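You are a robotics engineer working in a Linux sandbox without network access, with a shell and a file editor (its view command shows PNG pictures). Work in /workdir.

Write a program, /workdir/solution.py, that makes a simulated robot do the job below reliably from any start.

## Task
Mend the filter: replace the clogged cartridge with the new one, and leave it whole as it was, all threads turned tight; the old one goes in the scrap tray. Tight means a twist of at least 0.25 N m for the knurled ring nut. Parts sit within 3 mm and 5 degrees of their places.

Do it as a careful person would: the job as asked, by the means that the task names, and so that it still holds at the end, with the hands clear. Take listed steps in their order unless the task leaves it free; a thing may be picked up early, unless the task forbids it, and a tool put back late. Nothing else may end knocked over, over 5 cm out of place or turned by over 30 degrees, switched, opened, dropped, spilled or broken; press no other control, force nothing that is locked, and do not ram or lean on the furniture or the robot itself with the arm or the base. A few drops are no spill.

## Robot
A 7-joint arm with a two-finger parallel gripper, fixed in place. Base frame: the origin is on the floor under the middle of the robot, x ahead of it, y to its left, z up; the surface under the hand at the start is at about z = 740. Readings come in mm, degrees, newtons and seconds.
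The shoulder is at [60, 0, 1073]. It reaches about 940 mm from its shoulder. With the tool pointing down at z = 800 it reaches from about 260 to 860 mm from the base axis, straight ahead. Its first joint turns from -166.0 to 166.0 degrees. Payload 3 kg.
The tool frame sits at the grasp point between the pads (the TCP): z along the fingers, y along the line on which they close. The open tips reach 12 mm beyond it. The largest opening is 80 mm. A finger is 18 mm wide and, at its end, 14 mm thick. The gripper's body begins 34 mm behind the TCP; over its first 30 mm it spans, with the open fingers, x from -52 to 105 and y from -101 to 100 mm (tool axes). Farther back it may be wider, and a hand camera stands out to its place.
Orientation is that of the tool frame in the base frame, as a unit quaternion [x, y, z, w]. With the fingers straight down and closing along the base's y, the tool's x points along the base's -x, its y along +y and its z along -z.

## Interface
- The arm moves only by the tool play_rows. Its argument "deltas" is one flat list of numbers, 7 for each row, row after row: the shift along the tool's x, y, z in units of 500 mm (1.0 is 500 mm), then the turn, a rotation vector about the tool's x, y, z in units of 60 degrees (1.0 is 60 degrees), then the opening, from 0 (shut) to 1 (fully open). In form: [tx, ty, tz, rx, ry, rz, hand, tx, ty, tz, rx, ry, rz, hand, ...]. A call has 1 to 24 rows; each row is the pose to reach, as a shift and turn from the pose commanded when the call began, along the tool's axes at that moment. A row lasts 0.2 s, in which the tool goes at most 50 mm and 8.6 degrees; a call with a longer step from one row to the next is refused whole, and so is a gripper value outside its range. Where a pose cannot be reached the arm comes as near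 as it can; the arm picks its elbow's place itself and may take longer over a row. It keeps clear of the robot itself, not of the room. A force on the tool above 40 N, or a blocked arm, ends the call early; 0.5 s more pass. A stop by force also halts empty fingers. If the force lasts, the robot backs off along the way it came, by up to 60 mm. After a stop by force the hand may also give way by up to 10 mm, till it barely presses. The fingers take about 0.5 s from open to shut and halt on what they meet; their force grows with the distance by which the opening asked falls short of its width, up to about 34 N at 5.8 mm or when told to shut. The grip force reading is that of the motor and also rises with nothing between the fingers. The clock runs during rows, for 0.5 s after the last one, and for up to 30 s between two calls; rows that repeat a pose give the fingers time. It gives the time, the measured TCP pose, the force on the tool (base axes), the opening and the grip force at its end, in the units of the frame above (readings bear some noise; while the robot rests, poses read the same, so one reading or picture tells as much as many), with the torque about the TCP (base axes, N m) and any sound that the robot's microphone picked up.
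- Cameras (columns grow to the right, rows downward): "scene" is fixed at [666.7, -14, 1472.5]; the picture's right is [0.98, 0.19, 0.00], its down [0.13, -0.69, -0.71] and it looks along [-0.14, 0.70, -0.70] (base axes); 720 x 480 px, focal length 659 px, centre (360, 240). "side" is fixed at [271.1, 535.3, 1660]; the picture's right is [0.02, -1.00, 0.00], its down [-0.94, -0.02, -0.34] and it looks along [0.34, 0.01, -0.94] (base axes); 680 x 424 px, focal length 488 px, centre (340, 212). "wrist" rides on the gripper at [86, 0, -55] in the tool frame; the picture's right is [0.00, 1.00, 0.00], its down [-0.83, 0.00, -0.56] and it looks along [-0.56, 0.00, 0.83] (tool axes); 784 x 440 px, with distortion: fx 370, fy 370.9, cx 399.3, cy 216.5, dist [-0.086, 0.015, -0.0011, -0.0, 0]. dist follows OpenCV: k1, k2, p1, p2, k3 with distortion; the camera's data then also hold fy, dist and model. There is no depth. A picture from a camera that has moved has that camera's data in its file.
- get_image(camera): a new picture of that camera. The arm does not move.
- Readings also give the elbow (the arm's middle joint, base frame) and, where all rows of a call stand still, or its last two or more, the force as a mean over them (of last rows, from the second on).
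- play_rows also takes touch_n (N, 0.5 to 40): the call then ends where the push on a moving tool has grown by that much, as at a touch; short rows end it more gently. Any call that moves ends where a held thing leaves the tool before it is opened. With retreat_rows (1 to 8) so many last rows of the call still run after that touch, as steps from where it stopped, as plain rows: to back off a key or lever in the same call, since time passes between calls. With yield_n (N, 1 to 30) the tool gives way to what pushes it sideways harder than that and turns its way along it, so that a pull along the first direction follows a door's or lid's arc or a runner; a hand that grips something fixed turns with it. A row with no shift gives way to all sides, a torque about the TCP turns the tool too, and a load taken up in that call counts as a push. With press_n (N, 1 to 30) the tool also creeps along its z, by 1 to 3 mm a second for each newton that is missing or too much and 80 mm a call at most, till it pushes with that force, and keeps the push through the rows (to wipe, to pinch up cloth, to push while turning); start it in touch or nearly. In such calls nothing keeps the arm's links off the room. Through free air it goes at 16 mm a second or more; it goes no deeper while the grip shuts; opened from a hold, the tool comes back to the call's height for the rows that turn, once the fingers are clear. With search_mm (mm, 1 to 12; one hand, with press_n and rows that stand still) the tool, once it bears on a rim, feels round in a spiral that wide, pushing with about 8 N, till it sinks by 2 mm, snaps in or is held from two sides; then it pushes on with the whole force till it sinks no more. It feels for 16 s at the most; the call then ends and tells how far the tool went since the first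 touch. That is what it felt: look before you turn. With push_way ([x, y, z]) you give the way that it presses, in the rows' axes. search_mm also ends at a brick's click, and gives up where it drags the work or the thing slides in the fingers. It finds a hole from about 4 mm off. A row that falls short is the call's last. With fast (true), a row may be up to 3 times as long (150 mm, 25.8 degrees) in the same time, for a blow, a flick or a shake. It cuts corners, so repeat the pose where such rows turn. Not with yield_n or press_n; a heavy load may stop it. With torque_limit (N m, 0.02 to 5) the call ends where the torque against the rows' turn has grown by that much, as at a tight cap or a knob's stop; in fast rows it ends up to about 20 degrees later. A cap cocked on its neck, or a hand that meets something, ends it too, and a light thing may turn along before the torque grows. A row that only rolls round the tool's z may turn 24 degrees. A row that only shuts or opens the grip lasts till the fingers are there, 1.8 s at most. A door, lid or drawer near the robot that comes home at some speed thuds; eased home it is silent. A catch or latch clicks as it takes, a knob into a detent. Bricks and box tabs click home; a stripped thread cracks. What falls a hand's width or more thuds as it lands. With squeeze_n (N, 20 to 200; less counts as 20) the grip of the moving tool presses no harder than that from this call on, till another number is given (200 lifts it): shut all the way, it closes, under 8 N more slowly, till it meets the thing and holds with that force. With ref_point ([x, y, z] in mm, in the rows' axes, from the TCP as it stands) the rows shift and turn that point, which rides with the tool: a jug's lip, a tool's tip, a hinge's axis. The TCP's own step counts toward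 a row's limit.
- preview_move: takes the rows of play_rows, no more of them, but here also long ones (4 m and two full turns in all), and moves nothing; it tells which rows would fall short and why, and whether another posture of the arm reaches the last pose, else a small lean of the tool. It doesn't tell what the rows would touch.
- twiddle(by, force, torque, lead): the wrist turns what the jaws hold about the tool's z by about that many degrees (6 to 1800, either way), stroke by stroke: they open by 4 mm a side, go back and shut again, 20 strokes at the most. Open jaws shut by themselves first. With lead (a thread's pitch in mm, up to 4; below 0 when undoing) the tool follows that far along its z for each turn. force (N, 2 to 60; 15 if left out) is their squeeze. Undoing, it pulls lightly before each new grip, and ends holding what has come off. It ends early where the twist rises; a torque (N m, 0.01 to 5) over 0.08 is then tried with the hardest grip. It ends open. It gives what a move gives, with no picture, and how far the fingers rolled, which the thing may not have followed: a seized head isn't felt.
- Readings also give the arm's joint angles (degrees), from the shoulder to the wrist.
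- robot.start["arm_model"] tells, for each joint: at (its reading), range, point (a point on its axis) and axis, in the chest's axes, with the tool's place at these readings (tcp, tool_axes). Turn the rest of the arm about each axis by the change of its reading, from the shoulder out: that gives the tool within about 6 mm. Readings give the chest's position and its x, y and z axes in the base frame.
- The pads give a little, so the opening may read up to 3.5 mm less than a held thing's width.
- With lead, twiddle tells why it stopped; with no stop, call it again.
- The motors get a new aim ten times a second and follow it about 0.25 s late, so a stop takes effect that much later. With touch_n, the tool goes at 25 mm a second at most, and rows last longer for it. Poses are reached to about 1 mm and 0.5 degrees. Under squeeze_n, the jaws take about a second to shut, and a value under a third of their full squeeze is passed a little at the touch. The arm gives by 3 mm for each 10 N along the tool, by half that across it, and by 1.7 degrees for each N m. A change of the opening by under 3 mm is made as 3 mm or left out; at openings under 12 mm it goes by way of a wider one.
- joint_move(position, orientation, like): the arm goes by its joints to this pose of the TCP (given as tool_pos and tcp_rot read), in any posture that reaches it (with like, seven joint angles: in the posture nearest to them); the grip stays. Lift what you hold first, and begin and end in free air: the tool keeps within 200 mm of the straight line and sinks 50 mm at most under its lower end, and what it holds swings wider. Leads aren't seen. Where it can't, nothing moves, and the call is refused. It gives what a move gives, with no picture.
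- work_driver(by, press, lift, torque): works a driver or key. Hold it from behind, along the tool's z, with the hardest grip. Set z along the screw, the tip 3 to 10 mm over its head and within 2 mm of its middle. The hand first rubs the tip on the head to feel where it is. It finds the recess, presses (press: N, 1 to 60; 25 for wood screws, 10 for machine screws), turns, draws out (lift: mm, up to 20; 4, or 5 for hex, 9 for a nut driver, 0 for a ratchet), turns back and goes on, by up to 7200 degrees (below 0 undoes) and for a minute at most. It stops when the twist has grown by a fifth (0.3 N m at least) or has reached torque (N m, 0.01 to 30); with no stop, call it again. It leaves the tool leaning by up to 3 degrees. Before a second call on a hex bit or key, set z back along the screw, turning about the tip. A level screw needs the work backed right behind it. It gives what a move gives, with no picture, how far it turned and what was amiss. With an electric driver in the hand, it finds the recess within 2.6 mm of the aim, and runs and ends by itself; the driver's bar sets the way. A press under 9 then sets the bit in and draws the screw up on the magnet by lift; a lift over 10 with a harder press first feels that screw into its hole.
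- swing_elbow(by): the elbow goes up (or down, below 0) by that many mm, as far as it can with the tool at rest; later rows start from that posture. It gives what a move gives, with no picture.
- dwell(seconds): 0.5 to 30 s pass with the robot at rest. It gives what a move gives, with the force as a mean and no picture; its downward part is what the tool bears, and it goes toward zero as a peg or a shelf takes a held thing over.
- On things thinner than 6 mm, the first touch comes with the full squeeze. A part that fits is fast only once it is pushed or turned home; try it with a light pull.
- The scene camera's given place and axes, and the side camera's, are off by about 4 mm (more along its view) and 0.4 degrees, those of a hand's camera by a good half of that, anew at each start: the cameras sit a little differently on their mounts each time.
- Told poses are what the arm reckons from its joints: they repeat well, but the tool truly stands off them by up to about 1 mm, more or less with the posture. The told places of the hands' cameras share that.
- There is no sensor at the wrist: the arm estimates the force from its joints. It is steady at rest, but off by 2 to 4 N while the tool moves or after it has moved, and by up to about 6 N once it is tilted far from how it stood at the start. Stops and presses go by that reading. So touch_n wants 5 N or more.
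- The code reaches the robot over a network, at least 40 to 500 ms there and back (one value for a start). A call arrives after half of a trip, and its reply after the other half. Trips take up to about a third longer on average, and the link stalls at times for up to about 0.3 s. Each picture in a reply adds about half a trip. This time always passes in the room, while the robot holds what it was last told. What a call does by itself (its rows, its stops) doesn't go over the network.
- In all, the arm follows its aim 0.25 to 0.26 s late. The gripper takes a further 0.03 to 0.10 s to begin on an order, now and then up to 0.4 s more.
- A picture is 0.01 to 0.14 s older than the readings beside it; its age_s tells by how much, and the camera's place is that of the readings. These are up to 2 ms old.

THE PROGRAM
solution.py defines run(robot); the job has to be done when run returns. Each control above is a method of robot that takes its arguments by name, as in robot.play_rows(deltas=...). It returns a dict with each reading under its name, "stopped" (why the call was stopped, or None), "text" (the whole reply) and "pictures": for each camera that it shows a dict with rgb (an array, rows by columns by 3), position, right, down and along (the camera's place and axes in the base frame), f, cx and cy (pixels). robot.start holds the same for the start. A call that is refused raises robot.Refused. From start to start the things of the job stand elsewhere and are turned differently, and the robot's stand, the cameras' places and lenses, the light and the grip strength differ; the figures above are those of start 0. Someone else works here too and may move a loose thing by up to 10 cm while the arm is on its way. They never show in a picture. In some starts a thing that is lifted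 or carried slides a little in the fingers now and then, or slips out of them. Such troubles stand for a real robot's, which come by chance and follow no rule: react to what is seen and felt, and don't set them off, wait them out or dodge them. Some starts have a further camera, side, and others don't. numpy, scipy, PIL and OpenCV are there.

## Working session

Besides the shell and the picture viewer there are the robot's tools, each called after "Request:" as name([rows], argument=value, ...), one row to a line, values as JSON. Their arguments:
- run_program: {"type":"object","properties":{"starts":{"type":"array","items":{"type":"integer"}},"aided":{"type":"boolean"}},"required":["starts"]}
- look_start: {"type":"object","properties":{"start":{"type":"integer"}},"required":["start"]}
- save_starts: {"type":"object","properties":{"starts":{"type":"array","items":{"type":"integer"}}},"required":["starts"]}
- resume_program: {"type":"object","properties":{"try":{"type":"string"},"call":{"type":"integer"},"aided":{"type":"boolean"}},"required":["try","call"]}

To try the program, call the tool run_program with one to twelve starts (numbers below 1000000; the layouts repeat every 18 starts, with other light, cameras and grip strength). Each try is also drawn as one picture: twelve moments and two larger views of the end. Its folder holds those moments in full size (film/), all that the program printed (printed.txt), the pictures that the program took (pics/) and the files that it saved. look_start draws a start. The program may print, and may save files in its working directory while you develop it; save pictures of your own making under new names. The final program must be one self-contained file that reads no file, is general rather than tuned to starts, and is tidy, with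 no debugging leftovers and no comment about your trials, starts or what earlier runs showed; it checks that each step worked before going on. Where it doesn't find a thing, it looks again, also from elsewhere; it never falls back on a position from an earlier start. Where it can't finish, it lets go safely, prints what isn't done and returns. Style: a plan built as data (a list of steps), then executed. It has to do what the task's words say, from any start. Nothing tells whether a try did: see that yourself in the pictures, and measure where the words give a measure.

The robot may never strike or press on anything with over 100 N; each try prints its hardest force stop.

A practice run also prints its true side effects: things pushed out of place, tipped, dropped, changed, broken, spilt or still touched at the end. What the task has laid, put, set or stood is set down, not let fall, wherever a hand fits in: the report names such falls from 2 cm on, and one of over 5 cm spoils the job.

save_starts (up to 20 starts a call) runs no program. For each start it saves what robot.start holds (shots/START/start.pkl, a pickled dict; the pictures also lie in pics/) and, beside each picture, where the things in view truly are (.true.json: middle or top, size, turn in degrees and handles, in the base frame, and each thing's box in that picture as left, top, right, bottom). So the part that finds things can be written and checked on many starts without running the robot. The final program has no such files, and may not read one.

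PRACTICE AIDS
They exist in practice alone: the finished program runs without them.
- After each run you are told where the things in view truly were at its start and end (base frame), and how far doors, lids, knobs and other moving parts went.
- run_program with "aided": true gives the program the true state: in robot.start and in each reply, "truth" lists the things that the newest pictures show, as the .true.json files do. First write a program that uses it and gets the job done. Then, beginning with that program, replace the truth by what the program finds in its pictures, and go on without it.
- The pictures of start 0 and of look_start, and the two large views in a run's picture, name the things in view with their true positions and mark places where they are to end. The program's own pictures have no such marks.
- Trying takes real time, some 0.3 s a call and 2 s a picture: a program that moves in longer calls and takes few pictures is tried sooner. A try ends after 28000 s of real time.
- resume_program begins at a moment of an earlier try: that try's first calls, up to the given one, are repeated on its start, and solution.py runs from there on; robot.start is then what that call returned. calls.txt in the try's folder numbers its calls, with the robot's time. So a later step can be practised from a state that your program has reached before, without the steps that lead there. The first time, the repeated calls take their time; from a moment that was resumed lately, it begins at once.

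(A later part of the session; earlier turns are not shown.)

```bash
cd /workdir; cat src/50_find.py
```

```text
# ---------------------------------------------------------------- finding things

def on_leaflet(*spots):
    """From (across, up the sheet) to the leaflet's own axes."""
    lean = np.radians(LEAFLET_LEAN)
    return np.array([(across, up * np.sin(lean), up * np.cos(lean)) for across, up in spots])


PART_COLOURS = {"old": ["dark"], "new": ["gold"], "dome": ["gold", "amber"]}
PLATE_SOLID, TRAY_SOLID = block(*PLATE), block(*TRAY)
LEAFLET_PRINTS = [on_leaflet((70, 26), (192, 26), (192, 98), (70, 98)),
                  on_leaflet((-62, 45), (-15, 78), (60, 45), (27, 15)),
                  on_leaflet((-197, 203), (-150, 236), (-75, 200), (-110, 170))]


def at_work_place(point):
    return 280.0 < np.hypot(point[0], point[1]) < 1100.0


def total_match(tallies, fixture, solids):
    return sum(tally.match(fixture.world(solid)) for solid in solids for tally in tallies)


def near_end(view, part):
    """How far along a part the end is that faces the camera."""
    return part.height if (view.place - part.middle) @ part.axis > 0.0 else 0.0


def part_tallies(view, kind, ignoring=()):
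    return [Tally(view, colour, ignoring) for colour in PART_COLOURS[kind]]


def part_match(part, tallies):
    """How well one picture bears a part out."""
    if part.kind == "old":
        return tallies[0].match(part.rings((0.0, part.height), part.radius))
    if part.kind == "new":
        cap = np.clip(near_end(tallies[0].view, part), 2.0, part.height - 2.0)
        return tallies[0].match(part.rings((2.0, part.height - 2.0), part.radius), part.rings([cap], part.radius))
    nut = part.rings((0.0, NUT_HEIGHT), NUT_RADIUS)
    opening = part.rings([min(near_end(tallies[0].view, part), NUT_HEIGHT)], part.radius)
    whole = np.vstack([nut, part.rings([part.height - 10.0], part.radius), part.rings([part.height], 12.0)])
    return 0.5 * (tallies[0].match(nut, opening) + tallies[1].match(whole))


def find_fixture(score, centres, bench):
    """The best score and place for something that rests on the bench near one of the centres."""
    spots = {tuple(20.0 * np.round(centre[:2] / 20.0)) for centre in centres if at_work_place(centre)}
    return best_fit(lambda x, y, yaw: Fixture(np.array([x, y, bench]), yaw), score,
                    [(x, y, yaw) for x, y in spots for yaw in range(0, 180, 30)], (16.0, 16.0, 12.0), 6)


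def find_tray(views, plate, known):
    """The best score and place for the tray; a known place stands unless another fits clearly better."""
    tallies = [Tally(view, "red", [plate.world(block(146.0, 20.0, 30.0))]) for view in views]
    centres = [centre for tally in tallies for centre in tally.patches(plate.foot[2] + TRAY[2] / 2.0)]
    score, tray = find_fixture(lambda box: total_match(tallies, box, [TRAY_SOLID]), centres, plate.foot[2])
    NOTE('trayfit', round(score, 2), known and round(total_match(tallies, known, [TRAY_SOLID]), 2))
    return score, known if known and total_match(tallies, known, [TRAY_SOLID]) > 0.75 * score else tray


def filter_matches(views):
    """A function that tells how well the pictures bear out the plate, and the dome, of a whole filter."""
    plates, domes = [Tally(view, "green") for view in views], [part_tallies(view, "dome") for view in views]

    def matches(plate):
        dome = Part("dome", plate.foot + SEAT * UP)
        return total_match(plates, plate, [PLATE_SOLID]), sum(part_match(dome, tallies) for tallies in domes)

    return matches


def shows_filter(views, plate):
    """Whether the pictures show the whole filter there, give or take the cameras' errors."""
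    matches = filter_matches(views)
    _, near = best_fit(lambda x, y: Fixture(plate.world([x, y, 0.0]), plate.yaw),
                       lambda box: sum(matches(box)) - apart(box.foot, plate.foot) / 200.0, [(0.0, 0.0)], (3.0, 3.0))
    plate_match, dome_match = matches(near)
    NOTE('shows', plate_match / len(views), dome_match / len(views))
    return plate_match > 0.12 * len(views) and dome_match > 0.24 * len(views)


def find_whole_filter(views):
    matches = filter_matches(views)
    centres = [centre for view in views for colour, height in (("gold", NUT_TIGHT), ("green", PLATE[2]))
               for centre in Tally(view, colour).patches(ROUGH_BENCH + height)]
    return find_fixture(lambda plate: sum(matches(plate)), centres, ROUGH_BENCH)


def refine_filter(views, plate):
    """Fits the plate's height too, and turns its y axis away from the robot."""
    tallies = [Tally(view, "green") for view in views]
    yaw = plate.yaw + (180.0 if heading(plate.yaw + 90.0) @ plate.foot < 0.0 else 0.0)
    return best_fit(lambda x, y, z, turn: Fixture(np.array([x, y, z]), turn),
                    lambda box: total_match(tallies, box, [PLATE_SOLID]), [(*plate.foot, yaw)], (4.0, 4.0, 8.0, 4.0))[1]


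def camera_offset(views, plate):
    """How far the hand's camera sits off its told place, from views of the filter at its felt place."""
    tallies = [Tally(view, "green") for view in views]

    def score(offset):
        for view in views:
            view.shift_camera(offset)
        return total_match(tallies, plate, [PLATE_SOLID]) - 2e-4 * offset @ offset

    return climb(score, np.zeros(3), (2.0, 2.0, 2.0), 4)[1]


def find_leaflet(views, plate):
    """The best score and place for the leaflet that leans behind the filter, known by its green prints."""
    tallies = [Tally(view, "green", [plate.world(PLATE_SOLID)]) for view in views]
    seeds = [(*(plate.local(centre) - level_axes(turn) @ middle)[:2], turn)
             for middle in np.mean(LEAFLET_PRINTS, axis=1) for tally in tallies
             for centre in tally.patches(plate.foot[2] + middle[2]) for turn in (-24.0, -8.0, 8.0, 24.0)]
    return best_fit(lambda x, y, turn: Fixture(plate.world([x, y, 0.0]), plate.yaw + turn),
                    lambda leaflet: total_match(tallies, leaflet, LEAFLET_PRINTS),
                    [seed for seed in seeds if 40.0 < seed[1] < 450.0 and abs(seed[0]) < 400.0], (12.0, 12.0, 6.0))


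class PartFinder:
    """Looks for one part in some pictures: on the filter, standing, or lying on its side."""

    def __init__(self, views, kind, room):
        self.kind, self.room = kind, room
        others = [part.skin() for other, part in room.parts.items() if {kind, other} == {"new", "dome"}]
        self.tallies = [part_tallies(view, kind, others) for view in views]

    def score(self, part):
        return sum(part_match(part, tallies) for tallies in self.tallies)

    def standing(self, x, y):
        seated = apart((x, y), self.room.filter.foot) < 8.0
        return Part(self.kind, np.array([x, y, self.room.bench + SEAT]) if seated else self.room.floor(x, y))

    def lying(self, x, y, yaw):
        height, slope = (25.5, -9.0) if self.kind == "dome" else (CARTRIDGE_RADIUS, 0.0)
        return self.leaning(x, y, self.room.floor(x, y)[2] + height, yaw, slope)

    def leaning(self, x, y, z, yaw, slope):
        axis = np.cos(np.radians(slope)) * heading(yaw) + np.sin(np.radians(slope)) * UP
        return Part(self.kind, np.zeros(3)).centred(np.array([x, y, z]), axis)

    def possible(self, part):
        """Whether the part is near the work, and not inside the filter or the leaflet."""
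        core = part.rings(np.linspace(8.0, part.height - 8.0, 3), 4.0)
        free = self.room.on_filter(part) or self.room.distance(core, ("tray", *NAMES)).min() > 0.0
        return free and at_work_place(part.foot) and apart(part.foot, self.room.filter.foot) < 500.0

    def find(self, ruled_out=(), may_lean=False):
        """The best score and the part."""
        def score(part):
            allowed = self.possible(part) and all(apart(part.middle, spot) > 30.0 for spot in ruled_out)
            return self.score(part) if allowed else -1.0

        spots = [centre[:2] for tallies in self.tallies for tally, height in product(tallies, (20.0, 60.0))
                 for centre in tally.patches(self.room.bench + height) if apart(centre, self.room.filter.foot) < 500.0]
        if self.kind in self.room.parts:
            spots.append(self.room.parts[self.kind].middle[:2])
        turns = range(0, 360 if self.kind == "dome" else 180, 45)
        fits = [best_fit(self.standing, score, [self.room.filter.foot[:2]], (2.0, 2.0)),
                best_fit(self.standing, score, spots, (8.0, 8.0)),
                best_fit(self.lying, score, [(*spot, yaw) for spot in spots for yaw in turns], (8.0, 8.0, 16.0))]
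        NOTE('finder', self.kind, len(self.tallies), *['| %.2f %s %d' % (f[0], f[1].middle.round(1), bearing(f[1].axis)) for f in fits if f[1]])
        value, part = max(fits, key=lambda fit: fit[0])
        if may_lean and value > 0.0:
            seeds = [(*part.middle + lift * UP, yaw, slope) for lift in (0.0, 12.0, 30.0)
                     for yaw in range(0, 360, 45) for slope in (0.0, 35.0, 70.0)]
            better, leaning = best_fit(self.leaning, score, seeds, (6.0, 6.0, 6.0, 16.0, 16.0))
            NOTE('finder leaning %.2f' % better, leaning.middle.round(1), leaning.axis.round(2))
            if better > 1.15 * value and self.room.distance(leaning.skin(), ("bench", self.kind)).min() < 6.0:
                return better, leaning
        return value, part


def shows_hole(view, part):
    """Whether the end of a cartridge that faces the camera is the open one."""
    face = np.vstack([part.rings([near_end(view, part)], radius) for radius in (1.0, 3.0, 5.0, 7.0, 9.0)])
    light = sample(view.share["light"], view.project(face)[None])
    NOTE('hole', np.percentile(light, [10, 80]))
    return np.percentile(light, 10) < 0.5 * np.percentile(light, 80)
```

```bash
cd /workdir; cat src/60_hand.py
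```

```text
# ---------------------------------------------------------------- looking, taking and putting

HOVER, LOOKOUT = 125.0, 310.0
MOST_STRETCH = 785.0
FINGER_ROOM = 24.0
MOST_SLIDE = 18.0
WRIST_TURNS = range(-105, 196, 15)
GRIP_TILTS = (0.0, 25.0, 47.0, -31.0, -43.0)


class Worker:
    """Finds, takes and puts the loose things, and knows where they are."""

    def __init__(self, robot):
        self.robot, self.arm, self.room = robot, Arm(robot), Room()
        self.offsets = {camera: np.zeros(3) for camera in CAMERAS(robot)}
        self.fixed_cameras = [camera for camera in self.offsets if camera != "wrist"]
        self.held = None
        self.astray, self.tried_grips = set(), []

    # Moving

    def skin(self):
        """Points on the hand and on what it holds, also where that would be if it slid down."""
        points = [hand_skin(self.arm.width)]
        if self.held:
            points += [self.held.skin(), self.held.skin() - MOST_SLIDE * self.arm.aim_axes[2]]
        return np.vstack(points)

    def way_to(self, goal, *onward):
        """A clear way that the arm can go, if need be turning the hand nearer to the robot; or None."""
        arm, skin = self.arm, self.skin()
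        near = arm.shoulder + 520.0 * heading(arm.radial(goal))
        near[2] = goal[2]
        for stops in ([goal], [hand_pose(near, *arm.aim[3:]), hand_pose(near, *goal[3:]), goal]):
            way = [pose for start, end in zip([arm.aim, *stops], stops) for pose in self.room.route(start, end, skin)]
            if arm.reaches([*way, *onward]):
                return way
        NOTE('no way', goal.round())
        return None

    def travel(self, goal, way=None):
        way = way or self.way_to(goal)
        if way is None:
            raise Trouble("the arm has no way to a pose")
        self.arm.move(way, step=20.0 if self.held else 35.0)
        self.arm.resync()

    def first_reachable(self, poses, height):
        """The first pose that the arm can come down to, with the way to that height above it."""
        for pose in islice(poses, 16):
            way = self.way_to(raised(pose, height), pose)
            if way:
                return pose, way
        return None, None

    def rise(self):
        """Takes the hand straight up, clear of everything."""
        arm = self.arm
        height = max(self.room.lowest(arm.aim, self.skin(), 12.0), arm.aim[2] if self.held else self.room.bench + HOVER)
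        if height > arm.aim[2]:
            arm.move([raised(arm.aim, height - arm.aim[2])], step=10.0 if self.held else 25.0)
        if not self.held:
            arm.raise_elbow()

    def step_back(self):
        """Takes the empty hand to a high place in front of the filter, in the plain posture."""
        arm, point = self.arm, self.room.filter.world([0.0, -130.0, LOOKOUT])
        way = self.way_to(arm.plain(point))
        if way:
            self.travel(way[-1], way)
            arm.raise_elbow()
        else:
            arm.follow([raised(arm.aim, point[2] - arm.aim[2])])
            arm.take_plain_posture(point)

    # Looking

    def look(self, *cameras):
        arm, views = self.arm, []
        solids = arm.solids()
        held = [self.held.in_room(arm.place, arm.axes).skin()] if self.held else []
        for camera in cameras:
            reply = self.robot.get_image(camera=camera)
            SAVE(arm, reply, camera, 'look')
            picture = reply["pictures"][camera]
            views.append(View(picture, (solids[:4] if camera == "wrist" else solids) + held))
            views[-1].shift_camera(self.offsets[camera])
        return views

    def look_around(self):
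        return self.look("wrist", *self.fixed_cameras)

    def look_from(self, point, yaw, back=0.0):
        """A wrist picture of a point, with the camera on the side that yaw names."""
        for distance in np.arange(back, back + 300.0, 20.0):
            pose = hand_pose(point + distance * heading(yaw), yaw)
            pose[2] = max(self.room.bench + HOVER, point[2] + 75.0, self.room.lowest(pose, self.skin(), 22.0))
            if self.arm.stretch(pose) < MOST_STRETCH - 30.0:
                break
        self.travel(pose)
        return self.look("wrist")

    def look_closely(self, point):
        """Two wrist pictures of a point from different sides."""
        plain = self.arm.plain(point)[3]
        yaws = sorted((plain - 35.0, plain + 45.0), key=lambda yaw: abs(yaw - self.arm.aim[3]))
        return [view for yaw in yaws for view in self.look_from(point, yaw)]

    def lookouts(self):
        """Pictures of the whole work place, from one place after the other."""
        for across, ahead in ((0.0, -120.0), (220.0, -120.0), (-220.0, -120.0), (0.0, -230.0)):
            way = self.way_to(self.arm.plain(self.room.filter.world([across, ahead, LOOKOUT])))
            if way:
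                self.travel(way[-1], way)
                yield self.look_around()

    def see_tray(self, views):
        room = self.room
        score, tray = find_tray(views, room.filter, room.tray)
        NOTE('tray', round(score, 2), tray and tray.foot.round(1))
        if score > 0.4:
            room.tray = tray
        return score > 0.4

    def see_surroundings(self, views, but=None):
        """Takes note of things that have been moved."""
        room = self.room
        self.see_tray(views)
        score, leaflet = find_leaflet(views, room.filter)
        NOTE('leaflet', round(score, 2), leaflet and leaflet.foot.round(1))
        if score > 0.6:
            room.leaflet = leaflet
        for kind in ("new", "dome"):
            known = room.parts.get(kind)
            if kind == but or (self.held and self.held.kind == kind) or (known and room.on_filter(known)):
                continue
            finder = PartFinder(views, kind, room)
            score, part = finder.find()
            stayed = known and (apart(part.middle, known.middle) < 20.0 or finder.score(known) > 0.5 * score)
            if score > 0.6 and not stayed and not room.on_filter(part):
                room.parts[kind] = part

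    def inspect(self, kind, point):
        """The part as it shows from close by, if it is at or near that point."""
        for _ in range(3):
            views = self.look_closely(point)
            score, part = PartFinder(views, kind, self.room).find(may_lean=True)
            if score < 0.3:
                break
            if score > 0.7 and apart(part.middle, point) < 40.0:
                self.room.parts[kind] = part
                self.see_surroundings(views + self.look(*self.fixed_cameras), but=kind)
                return part
            point = part.middle
        return None

    def locate(self, kind):
        """Where a part is now: where it was, or else wherever a wider search shows it."""
        room = self.room
        part = room.parts.get(kind)
        if part and room.on_filter(part) and kind not in self.astray:
            return part
        self.arm.set_opening(80.0)
        part, ruled_out, lookouts = part and self.inspect(kind, part.middle), [], self.lookouts()
        while part is None:
            views = next(lookouts, None)
            if views is None:
                raise Trouble(f"{NAMES[kind]} is nowhere to be seen")
            score, guess = PartFinder(views, kind, room).find(ruled_out)
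            if score > 0.3:
                room.parts[kind] = guess
                part = self.inspect(kind, guess.middle)
                ruled_out.append(guess.middle)
        if room.on_filter(part):
            part = Part(kind, room.on_axis(SEAT))
        room.parts[kind] = part
        self.astray.discard(kind)
        return part

    def locate_tray(self):
        if self.see_tray(self.look_around()) or any(self.see_tray(views) for views in self.lookouts()):
            return self.room.tray
        raise Trouble("the scrap tray is nowhere to be seen")

    def tell_ends(self, part):
        """Turns the record of a lying cartridge so that its foot is the open end."""
        plain = self.arm.plain(part.middle)[3]
        yaw = plain + (bearing(part.axis) - plain + 80.0) % 180.0 - 80.0
        view, = self.look_from(part.middle, yaw, 70.0)
        if shows_hole(view, part) == (near_end(view, part) > 0.0):
            part.foot, part.axis = part.along(part.height), -part.axis

    # Feeling

    def feel_top(self, point, reach):
        """The height of what lies under the shut fingertips, within reach of a point; or None."""
        arm = self.arm
        pose = raised(hand_pose(point, arm.aim[3]), FINGER_TIP)
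        self.travel(raised(pose, reach + 16.0))
        arm.set_opening(0.0)
        touched = not arm.follow([raised(pose, reach)], step=5.0, touch_n=6.0) or not arm.follow(
            between(arm.aim, raised(pose, -reach), 1.5, 7.0), touch_n=6.0)
        height = arm.place[2] - FINGER_TIP
        arm.move([raised(arm.aim, 25.0)])
        return height if touched else None

    def open_round(self, width):
        self.arm.set_opening(min(80.0, width + FINGER_ROOM))

    def tries(self, pose):
        """How often a grip like this one was begun since something was last lifted."""
        return sum(np.all(np.abs(pose - grip) < (15.0, 15.0, 15.0, 50.0, 5.0)) for grip in self.tried_grips)

    def come_down(self, pose, part):
        """Lowers the open fingers round a part, if it is still there or was found there again."""
        arm = self.arm
        self.tried_grips.append(pose)
        if not self.room.on_filter(part) and self.tries(pose) == 1:
            finder = PartFinder(self.look("wrist"), part.kind, self.room)
            NOTE('still', round(finder.score(part), 2))
            here, anywhere = finder.score(part), finder.find()[0]
            if here < -0.07 or (anywhere > 0.4 and here < 0.4 * anywhere):
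                raise Trouble(f"{NAMES[part.kind]} is no longer where it was")
        self.open_round(part.width(hand_axes(pose)[:, 1]))
        arm.move([raised(pose, min(45.0, arm.aim[2] - pose[2]))], step=15.0)
        if not arm.follow([pose], touch_n=8.0) and arm.place[2] - pose[2] > 6.0:
            self.astray.add(part.kind)
            raise Trouble(f"the fingers met something above {NAMES[part.kind]}")

    def pinch(self, part):
        """Shuts the fingers on a part. Gives the way they closed along, and where they met on it."""
        arm = self.arm
        width = part.width(arm.axes[:, 1])
        arm.play(arm.shutting(arm.aim, width))
        if not -4.0 < arm.width - width < 3.0:
            self.astray.add(part.kind)
            raise Trouble(f"the fingers did not get hold of {NAMES[part.kind]}")
        return arm.axes[:2, 1], arm.axes[:2, 1] @ arm.place[:2]

    def pinch_crosswise(self, part, first, second):
        """Grips an upright part from two sides in turn. Gives where its axis then is."""
        arm = self.arm
        self.come_down(first, part)
        lines = [self.pinch(part)]
        self.open_round(arm.width)
        arm.move([second])
        lines.append(self.pinch(part))
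        ways, places = zip(*lines)
        return np.linalg.solve(ways, places)

    # Taking

    def roomy(self, poses, kind, width, margin, cost=None):
        """The poses with room for the hand round a part of that width, the most convenient first."""
        opening = min(80.0, width + FINGER_ROOM)
        skin, rated = hand_skin(opening), []
        for pose in poses:
            if self.arm.stretch(pose) < MOST_STRETCH and not self.room.astride_tray(pose, opening):
                gap = self.room.clearance(pose, skin, (kind,), (0.0, 25.0, 50.0, 80.0))
                if gap > margin:
                    rated.append(((cost(pose) if cost else 0.0) - min(gap, 15.0), pose))
        return [pose for _, pose in sorted(rated, key=lambda pair: pair[0])]

    def grips(self, part, turns):
        """Poses round a part, turned so far from its length, in which the hand's body stays off it."""
        arm = self.arm
        if abs(part.axis[2]) > 0.9:
            points, yaws = [part.grip_point], arm.plain(part.middle)[3] + np.array(WRIST_TURNS)
        else:
            places = [part.middle, part.grip_point] if 0.0 in turns else [part.middle]
            points = [place + lift * UP for place, lift in product(places, (3.0, 7.0))]
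            yaws = [arm.unwound(part.middle, bearing(part.axis) + flip + turn)
                    for flip, turn in product((0.0, 180.0), turns)]
        poses = [hand_pose(*choice) for choice in product(points, yaws, GRIP_TILTS)]
        return [pose for pose in poses if part.distance(PALM @ hand_axes(pose).T + pose[:3]).min() > 2.0]

    def lift(self, part):
        """Takes note of how the gripped part sits in the hand, and lifts it clear."""
        arm = self.arm
        held = part.in_hand(arm.place, arm.axes)
        self.held = held.centred(held.middle * [1, 0, 1], held.axis * ([0, 1, 0] if held.by_ends else [1, 0, 1]))
        self.room.parts.pop(part.kind, None)
        self.tried_grips.clear()
        arm.move([raised(arm.aim, 15.0)], step=5.0, touch_n=15.0)
        self.rise()

    def take(self, part, to_stand=False, best_tilt=0.0):
        """Takes a part across or else by its ends; with to_stand, if possible so that it can be stood up."""
        def cost(pose):
            held = part.in_hand(pose[:3], hand_axes(pose))
            roll = abs(pose[3] - self.arm.plain(pose)[3])
            awkward = abs(pose[4] - best_tilt) + roll / 20.0 + 80.0 * abs(held.axis[1]) + 40.0 * self.tries(pose)
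            if not to_stand:
                return awkward + np.linalg.norm(held.middle) * (0.0 if part.upright else 1.5)
            if held.can_stand:
                return awkward + np.linalg.norm(held.grip_point)
            return awkward + 150.0 + 3.0 * max(0.0, abs(held.level_tilt - 10.0) - 38.0)

        ways = [((0.0, 25.0, -25.0), 2.0 * part.radius)]
        if part.kind != "dome" and abs(part.axis[2]) < 0.4:
            ways.append(((90.0,), part.height))
        for margin, (turns, width) in product((4.0 if part.upright else 1.5, -4.0), ways):
            pose, way = self.first_reachable(self.roomy(self.grips(part, turns), part.kind, width, margin, cost), 70.0)
            if way:
                NOTE('take', part.kind, pose.round(1), margin, width)
                self.travel(pose, way)
                self.come_down(pose, part)
                self.pinch(part)
                self.lift(part)
                return
        raise Trouble(f"the hand cannot get at {NAMES[part.kind]}")

    def crossed_grips(self, part):
        """Pairs of poses at right angles for gripping an upright part from above."""
        plain = self.arm.plain(part.grip_point)
        turns = {turn for turn in WRIST_TURNS if self.roomy([turned(plain, turn)], part.kind, 2.0 * part.radius, 5.0)}
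        pairs = [(end + side * 90, end) for end in turns for side in (1, -1)
                 if all(end + side * step in turns for step in range(0, 91, 15))]
        pairs.sort(key=lambda pair: 2 * abs(pair[1]) + abs(pair[0] - 20) + 100 * self.tries(turned(plain, pair[0])))
        return [(turned(plain, first), turned(plain, second)) for first, second in pairs]

    def take_centred(self, part):
        """Takes a part upright and in the middle of the hand; one that is ill placed is moved first."""
        for _ in range(4):
            for first, second in self.crossed_grips(part)[:3] if part.upright else []:
                way = self.way_to(raised(first, 70.0), first, second)
                if way:
                    self.travel(first, way)
                    part.foot[:2] = self.pinch_crosswise(part, first, second)
                    self.lift(part)
                    return
            if part.kind == "new" and not part.upright:
                self.tell_ends(part)
            self.take(part, to_stand=True)
            self.set_aside()
            part = self.locate(part.kind)
        raise Trouble(f"{NAMES[part.kind]} could not be stood up in reach")

    # Putting

    def resting_pose(self, spot, yaw, tilt):
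        """The pose in which the held part rests on a spot."""
        part = self.held.in_room(np.zeros(3), hand_axes(hand_pose(spot, yaw, tilt)))
        lowest = part.foot[2] if part.upright else part.skin()[:, 2].min()
        return hand_pose(spot - [*part.middle[:2], lowest], yaw, tilt)

    def free_spots(self):
        """Places on the bench in front of the filter, with how good each is for standing a part."""
        room = self.room
        loose = [part for part in room.parts.values() if not room.on_filter(part)]
        for across, ahead in product(np.arange(-200.0, 201.0, 25.0), (-105.0, -130.0, -155.0)):
            spot = room.filter.world([across, ahead, 0.0])
            gap = float(room.distance(spot + 10.0 * UP, ("bench",)))
            crowding = sum(max(0.0, 140.0 - apart(spot, part.middle)) for part in loose)
            if gap > 50.0 and not room.in_tray(spot) and 400.0 < apart(spot, self.arm.shoulder) < 720.0:
                yield spot, (apart(spot, self.arm.place) + crowding) / 10.0 - min(gap, 75.0) / 2.0

    def put_poses(self, spots, tilt, margin):
        """Poses for putting the held part on one of the (spot, cost) pairs, the most convenient first."""
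        arm, rated = self.arm, []
        for spot, cost in spots:
            poses = [self.resting_pose(spot, arm.plain(spot)[3] + turn, tilt) for turn in WRIST_TURNS]
            poses = self.roomy(poses, self.held.kind, arm.width, margin, lambda pose: abs(pose[3] - arm.aim[3]) / 20.0)
            rated += [(cost + 4.0 * rank, pose) for rank, pose in enumerate(poses[::3])]
        return [pose for _, pose in sorted(rated, key=lambda pair: pair[0])]

    def release(self):
        part = self.held.in_room(self.arm.place, self.arm.axes)
        self.open_round(self.arm.width)
        self.held, self.room.parts[part.kind] = None, part
        self.rise()

    def put_down(self, pose):
        """Lowers the held part until it rests, and lets go."""
        arm = self.arm
        arm.follow(between(arm.aim, raised(pose, -12.0), 3.0, 7.0), touch_n=7.0)
        self.check_hold()
        NOTE('put', self.held.kind, 'dz %.1f' % (arm.place[2] - pose[2]))
        if arm.place[2] - pose[2] > MOST_SLIDE + 5.0:
            raise Trouble(f"{NAMES[self.held.kind]} met something on its way down")
        self.release()

    def check_hold(self):
        if self.arm.width < 2.0 * self.held.radius - 8.0:
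            raise Trouble(f"{NAMES[self.held.kind]} slipped out of the fingers")

    def laying_poses(self, spots):
        """Poses for laying the held part on one of the spots, crosswise to the arm, as is best for standing it up."""
        arm, held = self.arm, self.held
        tilt = float(np.clip(held.level_tilt, -31.0, 47.0))
        lie = bearing(hand_axes(hand_pose(UP, 0.0, tilt)) @ held.axis)
        poses = [self.resting_pose(spot, arm.unwound(spot, arm.radial(spot) + side - lie), tilt)
                 for spot, _ in spots for side in (90.0, -90.0)]
        return self.roomy(poses, held.kind, arm.width, 1.5,
                          lambda pose: -min(self.room.distance(pose[:3], ("bench",)), 110.0))

    def set_aside(self):
        """Stands the held part on a free spot, or lays it there if it is gripped that way."""
        held, spots = self.held, sorted(self.free_spots(), key=lambda pair: pair[1])
        poses = self.put_poses(spots[:10], held.upright_tilt, 4.0) if held.can_stand else self.laying_poses(spots)
        pose, way = self.first_reachable(poses, MOST_SLIDE + 14.0)
        if pose is None:
            raise Trouble(f"there is no free spot for {NAMES[held.kind]}")
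        NOTE('aside', pose.round(1))
        self.travel(pose, way)
        self.put_down(pose)

    def let_go(self):
        """Leaves the hand empty and clear after a trouble; what it holds is set down first."""
        arm = self.arm
        self.robot.dwell(seconds=1.5)
        if self.held:
            try:
                self.check_hold()
                self.rise()
                self.set_aside()
            except Trouble:
                if self.held and arm.width > self.held.radius:
                    arm.follow([raised(arm.aim, self.room.bench + FINGER_TIP - arm.aim[2])], touch_n=6.0)
                    self.open_round(arm.width)
        if self.held:
            part = self.held.in_room(arm.place, arm.axes)
            self.room.parts[part.kind] = Part(part.kind, self.room.floor(*part.middle[:2]))
            self.astray.add(part.kind)
            self.held = None
        elif arm.opening == 0.0 and arm.width > 5.0:
            self.open_round(arm.width - 8.0)
        if self.room.filter:
            with suppress(Trouble):
                self.rise()
            self.step_back()
```

```bash
cd /workdir; cat src/20_arm.py src/30_room.py
```

```text
# ---------------------------------------------------------------- the arm

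def hand_solids(opening):
    """Convex pieces of the hand as points on their surfaces, in the tool frame."""
    reach, across = opening / 2.0, np.linspace(-102.0, 102.0, 18)
    tip = grid((-9, 0, 9), (reach, reach + 7, reach + 14), (-6, 3, FINGER_TIP))
    root = np.vstack([grid((-10, 10), (reach + 4, reach + 15), [-6]),
                      grid((-10, 10), (reach + 14, reach + 27), (-34, -22))])
    body = np.vstack([grid((-half, 0, half), across, [z]) for half, z in ((17, -34), (23, -55), (29, -78), (29, -100))])
    box = grid((-53, -40), (-18, 0, 18), (-43, -62, -82))
    camera = np.vstack([grid([x], (-14, 0, 14), [z])
                        for x, z in ((96, -47), (103, -57), (110, -68), (89, -83), (73, -62), (84, -54))])
    bracket = np.vstack([grid([x], (-8, 8), [x / 2 - 104]) for x in (35, 48, 60, 72)])
    wrist = np.vstack([ring(z * UP, UP, radius) for z, radius in ((-110, 46), (-160, 50), (-210, 60))])
    return [tip, root, tip * [1, -1, 1], root * [1, -1, 1], body, box, camera, bracket, wrist]


def hand_skin(opening):
    return np.vstack(hand_solids(opening))


PALM = np.vstack(hand_solids(0.0)[4:])


class Arm:
    """Moves the hand through poses and keeps track of the pose that is commanded."""

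    def __init__(self, robot):
        self.robot = robot
        self.reading = robot.start
        self.shoulder = np.array(robot.start["arm_model"]["point"][0]) + robot.start["chest position"]
        self.opening = min(80.0, robot.start["width"])
        self.trust_reading()

    @property
    def place(self):
        return np.array(self.reading["tool_pos"], float)

    @property
    def axes(self):
        return Rotation.from_quat(self.reading["tcp_rot"]).as_matrix()

    @property
    def force(self):
        return np.array(self.reading["wrist_force"], float)

    @property
    def twist(self):
        """The torque about the vertical."""
        return self.reading["ft_torque"][2]

    @property
    def width(self):
        return self.reading["width"]

    @property
    def wrist_bend(self):
        return self.reading["joint angles"][5]

    @property
    def fell_short(self):
        return "out of reach" in self.reading["text"]

    def solids(self):
        """Convex pieces of the whole arm, fingers first."""
        elbow, wrist = np.array(self.reading["elbow"]), self.place - 220.0 * self.axes[:, 2]
        ball = np.vstack([ring(np.zeros(3), axis, 1.0, 8) for axis in np.eye(3)])
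        return [*(solid @ self.axes.T + self.place for solid in hand_solids(self.width)),
                np.vstack([wrist + 100.0 * ball, elbow + 90.0 * ball]),
                np.vstack([elbow + 90.0 * ball, self.shoulder + 110.0 * ball])]

    def radial(self, point):
        return bearing(point[:3] - self.shoulder)

    def plain(self, point):
        """The pose with the fingers down and the hand's camera towards the robot."""
        return hand_pose(point, self.radial(point) + 180.0)

    def unwound(self, point, yaw):
        """The same yaw, counted so that the wrist can roll there from the plain pose."""
        least = self.radial(point) + 45.0
        return least + (yaw - least) % 360.0

    def stretch(self, pose):
        """How far the wrist is from the shoulder."""
        return float(np.linalg.norm(pose[:3] - 207.0 * hand_axes(pose)[:, 2] - self.shoulder))

    def trust_reading(self):
        """Takes the measured pose as the commanded one, as after a stop."""
        axes = self.aim_axes = self.axes
        yaw = bearing(axes[:, 1]) + 90.0
        tilt = np.degrees(np.arctan2(axes[:, 2] @ heading(yaw), -axes[2, 2]))
        self.aim = hand_pose(self.place, self.unwound(self.place, yaw), tilt)

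    def deltas(self, rows):
        values = []
        for pose, opening in rows:
            turn = Rotation.from_matrix(self.aim_axes.T @ hand_axes(pose)).as_rotvec(degrees=True)
            values += [*(self.aim_axes.T @ (pose[:3] - self.aim[:3]) / 500.0), *(turn / 60.0), opening / 80.0]
        return [float(value) for value in values]

    def rows(self, poses, step, turn=7.0):
        legs = zip([self.aim, *poses], poses)
        return [(pose, self.opening) for start, goal in legs for pose in between(start, goal, step, turn)]

    def reaches(self, poses):
        """Whether the arm can go through these poses from where it is."""
        for coarseness in (1.0, 1.4, 2.0, 3.0, 5.0):
            rows = self.rows(poses, 40.0 * coarseness, 7.0 * coarseness)
            if len(rows) <= 24:
                break
        rows = [rows[k] for k in np.unique(np.linspace(len(rows) - 1, 0, 24).round().astype(int))]
        try:
            return "fall short" not in self.robot.preview_move(deltas=self.deltas(rows))["text"]
        except self.robot.Refused:
            return False

    def play(self, rows, **options):
        """Runs (pose, opening) rows. Tells whether all of them ran."""
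        for first in range(0, len(rows), 24):
            batch = rows[first:first + 24]
            self.reading = self.robot.play_rows(deltas=self.deltas(batch), **options)
            self.opening = batch[-1][1]
            LOG(self, 'play', batch[-1][0], options)
            if self.reading["stopped"] or self.fell_short:
                self.trust_reading()
                return False
            self.aim = batch[-1][0].copy()
            self.aim_axes = hand_axes(self.aim)
        return True

    def follow(self, poses, step=30.0, **options):
        """Goes straight from pose to pose. Tells whether it came to the last one."""
        return self.play(self.rows(poses, step), **options)

    def move(self, poses, step=30.0, **options):
        """Like follow, where nothing is meant to be in the way."""
        if not self.follow(poses, step, **options):
            raise Trouble(self.reading["stopped"] or "a pose is out of the arm's reach")

    def set_opening(self, opening):
        self.play([(self.aim, opening)] * 2)

    def shutting(self, pose, width):
        """Rows that shut the fingers on something that wide without striking it."""
        openings = (width + 9.0, width + 5.5, width + 2.0, width - 1.5, 0.0)
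        return [(pose, opening) for opening in openings if opening < self.opening]

    def raise_elbow(self):
        """Brings the elbow back over the line from shoulder to hand, if it has sunk to one side."""
        if abs(self.reading["joint angles"][2]) > 20.0:
            self.reading = self.robot.swing_elbow(by=200.0)
            LOG(self, 'elbow', self.aim, {})
            if self.reading["stopped"]:
                self.trust_reading()

    def take_plain_posture(self, point):
        pose = self.plain(point)
        self.reading = self.robot.joint_move(
            position=pose[:3].tolist(), like=[self.radial(point), 0.0, 0.0, 125.0, 0.0, 50.0, 0.0],
            orientation=Rotation.from_matrix(hand_axes(pose)).as_quat().tolist())
        LOG(self, 'joint', pose, {})
        self.trust_reading()

    def resync(self, share=0.5):
        """In free air, draws the record of the commanded place towards the measured one."""
        self.aim[:3] += share * (self.place - self.aim[:3])


# ---------------------------------------------------------------- what stands on the bench

def outside(*excess):
    """The signed distance from a shape, from how far points lie beyond each pair of its faces."""
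    return np.sqrt(sum(np.maximum(each, 0.0) ** 2 for each in excess)) + np.minimum(np.max(excess, axis=0), 0.0)


def block_distance(local, length, width, height):
    x, y, z = np.moveaxis(local, -1, 0)
    return outside(np.abs(x) - length / 2.0, np.abs(y) - width / 2.0, z - height)


@dataclass
class Fixture:
    """Something that rests flat on the bench: the middle of its foot, and its turn."""
    foot: np.ndarray
    yaw: float

    def local(self, points):
        return (points - self.foot) @ level_axes(self.yaw)

    def world(self, points):
        return np.asarray(points, float) @ level_axes(self.yaw).T + self.foot

    def holds(self, point, size, margin=0.0):
        return bool(np.all(np.abs(self.local(point)[:2]) < np.array(size[:2]) / 2.0 - margin))


@dataclass
class Part:
    """A cartridge, or the dome with its nut: the middle of its lower face, and the way to its top."""
    kind: str
    foot: np.ndarray
    axis: np.ndarray = field(default_factory=UP.copy)

    @property
    def radius(self):
        return DOME_RADIUS if self.kind == "dome" else CARTRIDGE_RADIUS

    @property
    def height(self):
        return DOME_HEIGHT if self.kind == "dome" else CARTRIDGE_HEIGHT

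    @property
    def sections(self):
        """Its cylinders as (from, to, radius)."""
        nut = [(-NUT_HANG, NUT_HEIGHT, NUT_RADIUS)] if self.kind == "dome" else []
        return [(0.0, self.height, self.radius), *nut]

    @property
    def middle(self):
        return self.along(self.height / 2.0)

    @property
    def grip_point(self):
        return self.along(self.height - self.radius if self.axis[2] > -0.9 else self.radius)

    @property
    def upright(self):
        return self.axis[2] > 0.9

    @property
    def upright_tilt(self):
        """Of a part in the hand: the hand's tilt at which it is upright."""
        return float(np.degrees(np.arctan2(self.axis[0], -self.axis[2])))

    @property
    def by_ends(self):
        """Of a part in the hand: whether the fingers are on its two ends."""
        return abs(self.axis[1]) > 0.7

    @property
    def can_stand(self):
        """Of a part in the hand: whether the hand can stand it on the bench."""
        return not self.by_ends and abs(self.upright_tilt) < 70.0 and ((PALM - self.foot) @ self.axis).min() > 5.0

    @property
    def level_tilt(self):
        """Of a part in the hand: the hand's tilt at which it lies level."""
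        return 0.0 if self.by_ends else self.upright_tilt % 180.0 - 90.0

    def width(self, closing):
        """How wide it is between fingers that close along that way."""
        return self.height if abs(self.axis @ closing) > 0.7 else 2.0 * self.radius

    def centred(self, middle, axis):
        axis = axis / np.linalg.norm(axis)
        return Part(self.kind, middle - axis * self.height / 2.0, axis)

    def along(self, distance):
        return self.foot + distance * self.axis

    def rings(self, distances, radius):
        return np.vstack([ring(self.along(distance), self.axis, radius) for distance in distances])

    def skin(self):
        return np.vstack([self.rings(np.linspace(low, high, 3), radius) for low, high, radius in self.sections])

    def distance(self, points):
        along = (points - self.foot) @ self.axis
        across = np.linalg.norm(points - self.foot - along[..., None] * self.axis, axis=-1)
        return np.min([outside(across - radius, np.maximum(low - along, along - high))
                       for low, high, radius in self.sections], axis=0)

    def in_hand(self, place, axes):
        return Part(self.kind, (self.foot - place) @ axes, self.axis @ axes)

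    def in_room(self, place, axes):
        return Part(self.kind, place + axes @ self.foot, axes @ self.axis)


class Room:
    """Where things are, and how far the hand stays from them."""

    def __init__(self):
        self.filter = self.tray = self.leaflet = None
        self.parts = {}

    @property
    def bench(self):
        return self.filter.foot[2]

    def on_axis(self, height):
        return self.filter.foot + height * UP

    def on_filter(self, part):
        over_axis = part.upright and apart(part.foot, self.filter.foot) < 8.0
        return over_axis and part.foot[2] < self.bench + SPIGOT_TOP + 3.0

    def in_tray(self, point):
        return self.tray is not None and self.tray.holds(point, TRAY, 8.0)

    def astride_tray(self, pose, opening):
        """Whether the tray's wall would be between the fingers."""
        _, closing, along = hand_axes(pose).T
        tips = [pose[:3] + FINGER_TIP * along + side * (opening / 2.0 + 7.0) * closing for side in (-1.0, 1.0)]
        if self.tray is None or tips[0][2] > self.bench + TRAY[2] + 2.0:
            return False
        return self.tray.holds(tips[0], TRAY, 3.0) != self.tray.holds(tips[1], TRAY, 3.0)

    def floor(self, x, y):
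        """The point on which something would rest there."""
        point = np.array([x, y, self.bench])
        heights = [size[2] for size in (PLATE, PIPES) if self.filter.holds(point, size)]
        return point + UP * max(heights, default=TRAY_FLOOR if self.in_tray(point) else 0.0)

    def distance(self, points, ignore=()):
        local = self.filter.local(points)
        across, height = np.hypot(local[..., 0], local[..., 1]), local[..., 2]
        gaps = [height + 1000.0 * ("bench" in ignore)]
        if "filter" not in ignore:
            gaps += [block_distance(local, *PLATE[:2], PLATE[2] + 3.0), block_distance(local, *PIPES),
                     outside(across - 29.0, height - NECK_TOP), outside(across - 6.0, height - SPIGOT_TOP)]
        if self.tray and "tray" not in ignore:
            local = self.tray.local(points)
            hollow = block_distance(local, TRAY[0] - 12.0, TRAY[1] - 12.0, 1000.0)
            gaps.append(np.maximum(block_distance(local, *TRAY), -hollow))
        if self.leaflet:
            x, y, z = np.moveaxis(self.leaflet.local(points), -1, 0)
            sine, cosine = np.sin(np.radians(LEAFLET_LEAN)), np.cos(np.radians(LEAFLET_LEAN))
            excess = np.abs(x) - LEAFLET_WIDTH / 2.0, z * sine - y * cosine, z - LEAFLET_LENGTH * cosine
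            gaps.append(outside(*excess) - 10.0)
        gaps += [part.distance(points) for kind, part in self.parts.items() if kind not in ignore]
        return np.min(gaps, axis=0)

    def clearance(self, pose, skin, ignore=(), heights=(0.0,)):
        """The least distance of the hand from anything, at a pose and at heights above it."""
        points = skin @ hand_axes(pose).T + pose[:3]
        return float(self.distance(points + np.array(heights)[:, None, None] * UP, ignore).min())

    def lowest(self, pose, skin, margin):
        """The height from which on up the hand keeps the margin from everything."""
        heights = self.bench + np.arange(15.0, 400.0, 10.0)
        points = skin @ hand_axes(pose).T + pose[:3] * [1, 1, 0]
        tight = self.distance(points + heights[:, None, None] * UP).min(axis=1) < margin
        return heights[min(np.flatnonzero(tight).max(initial=-1) + 1, len(heights) - 1)]

    def route(self, start, goal, skin, margin=12.0):
        """Poses by way of above start and above goal, as low as keeps the margin from everything."""
        poses = np.array([start, *between(start, goal, 14.0, 7.0)])
        floor = np.pad([self.lowest(pose, skin, margin) for pose in poses], 1, mode="edge")
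        floor = np.maximum(np.max([floor[:-2], floor[1:-1], floor[2:]], axis=0), min(start[2], goal[2]))
        poses[:, 2] = np.minimum(np.maximum.accumulate(floor), np.maximum.accumulate(floor[::-1])[::-1])
        bends = np.r_[True, np.abs(np.diff(poses[:, 2], 2)) > 1e-6, True]
        return [*poses[bends], goal]
```

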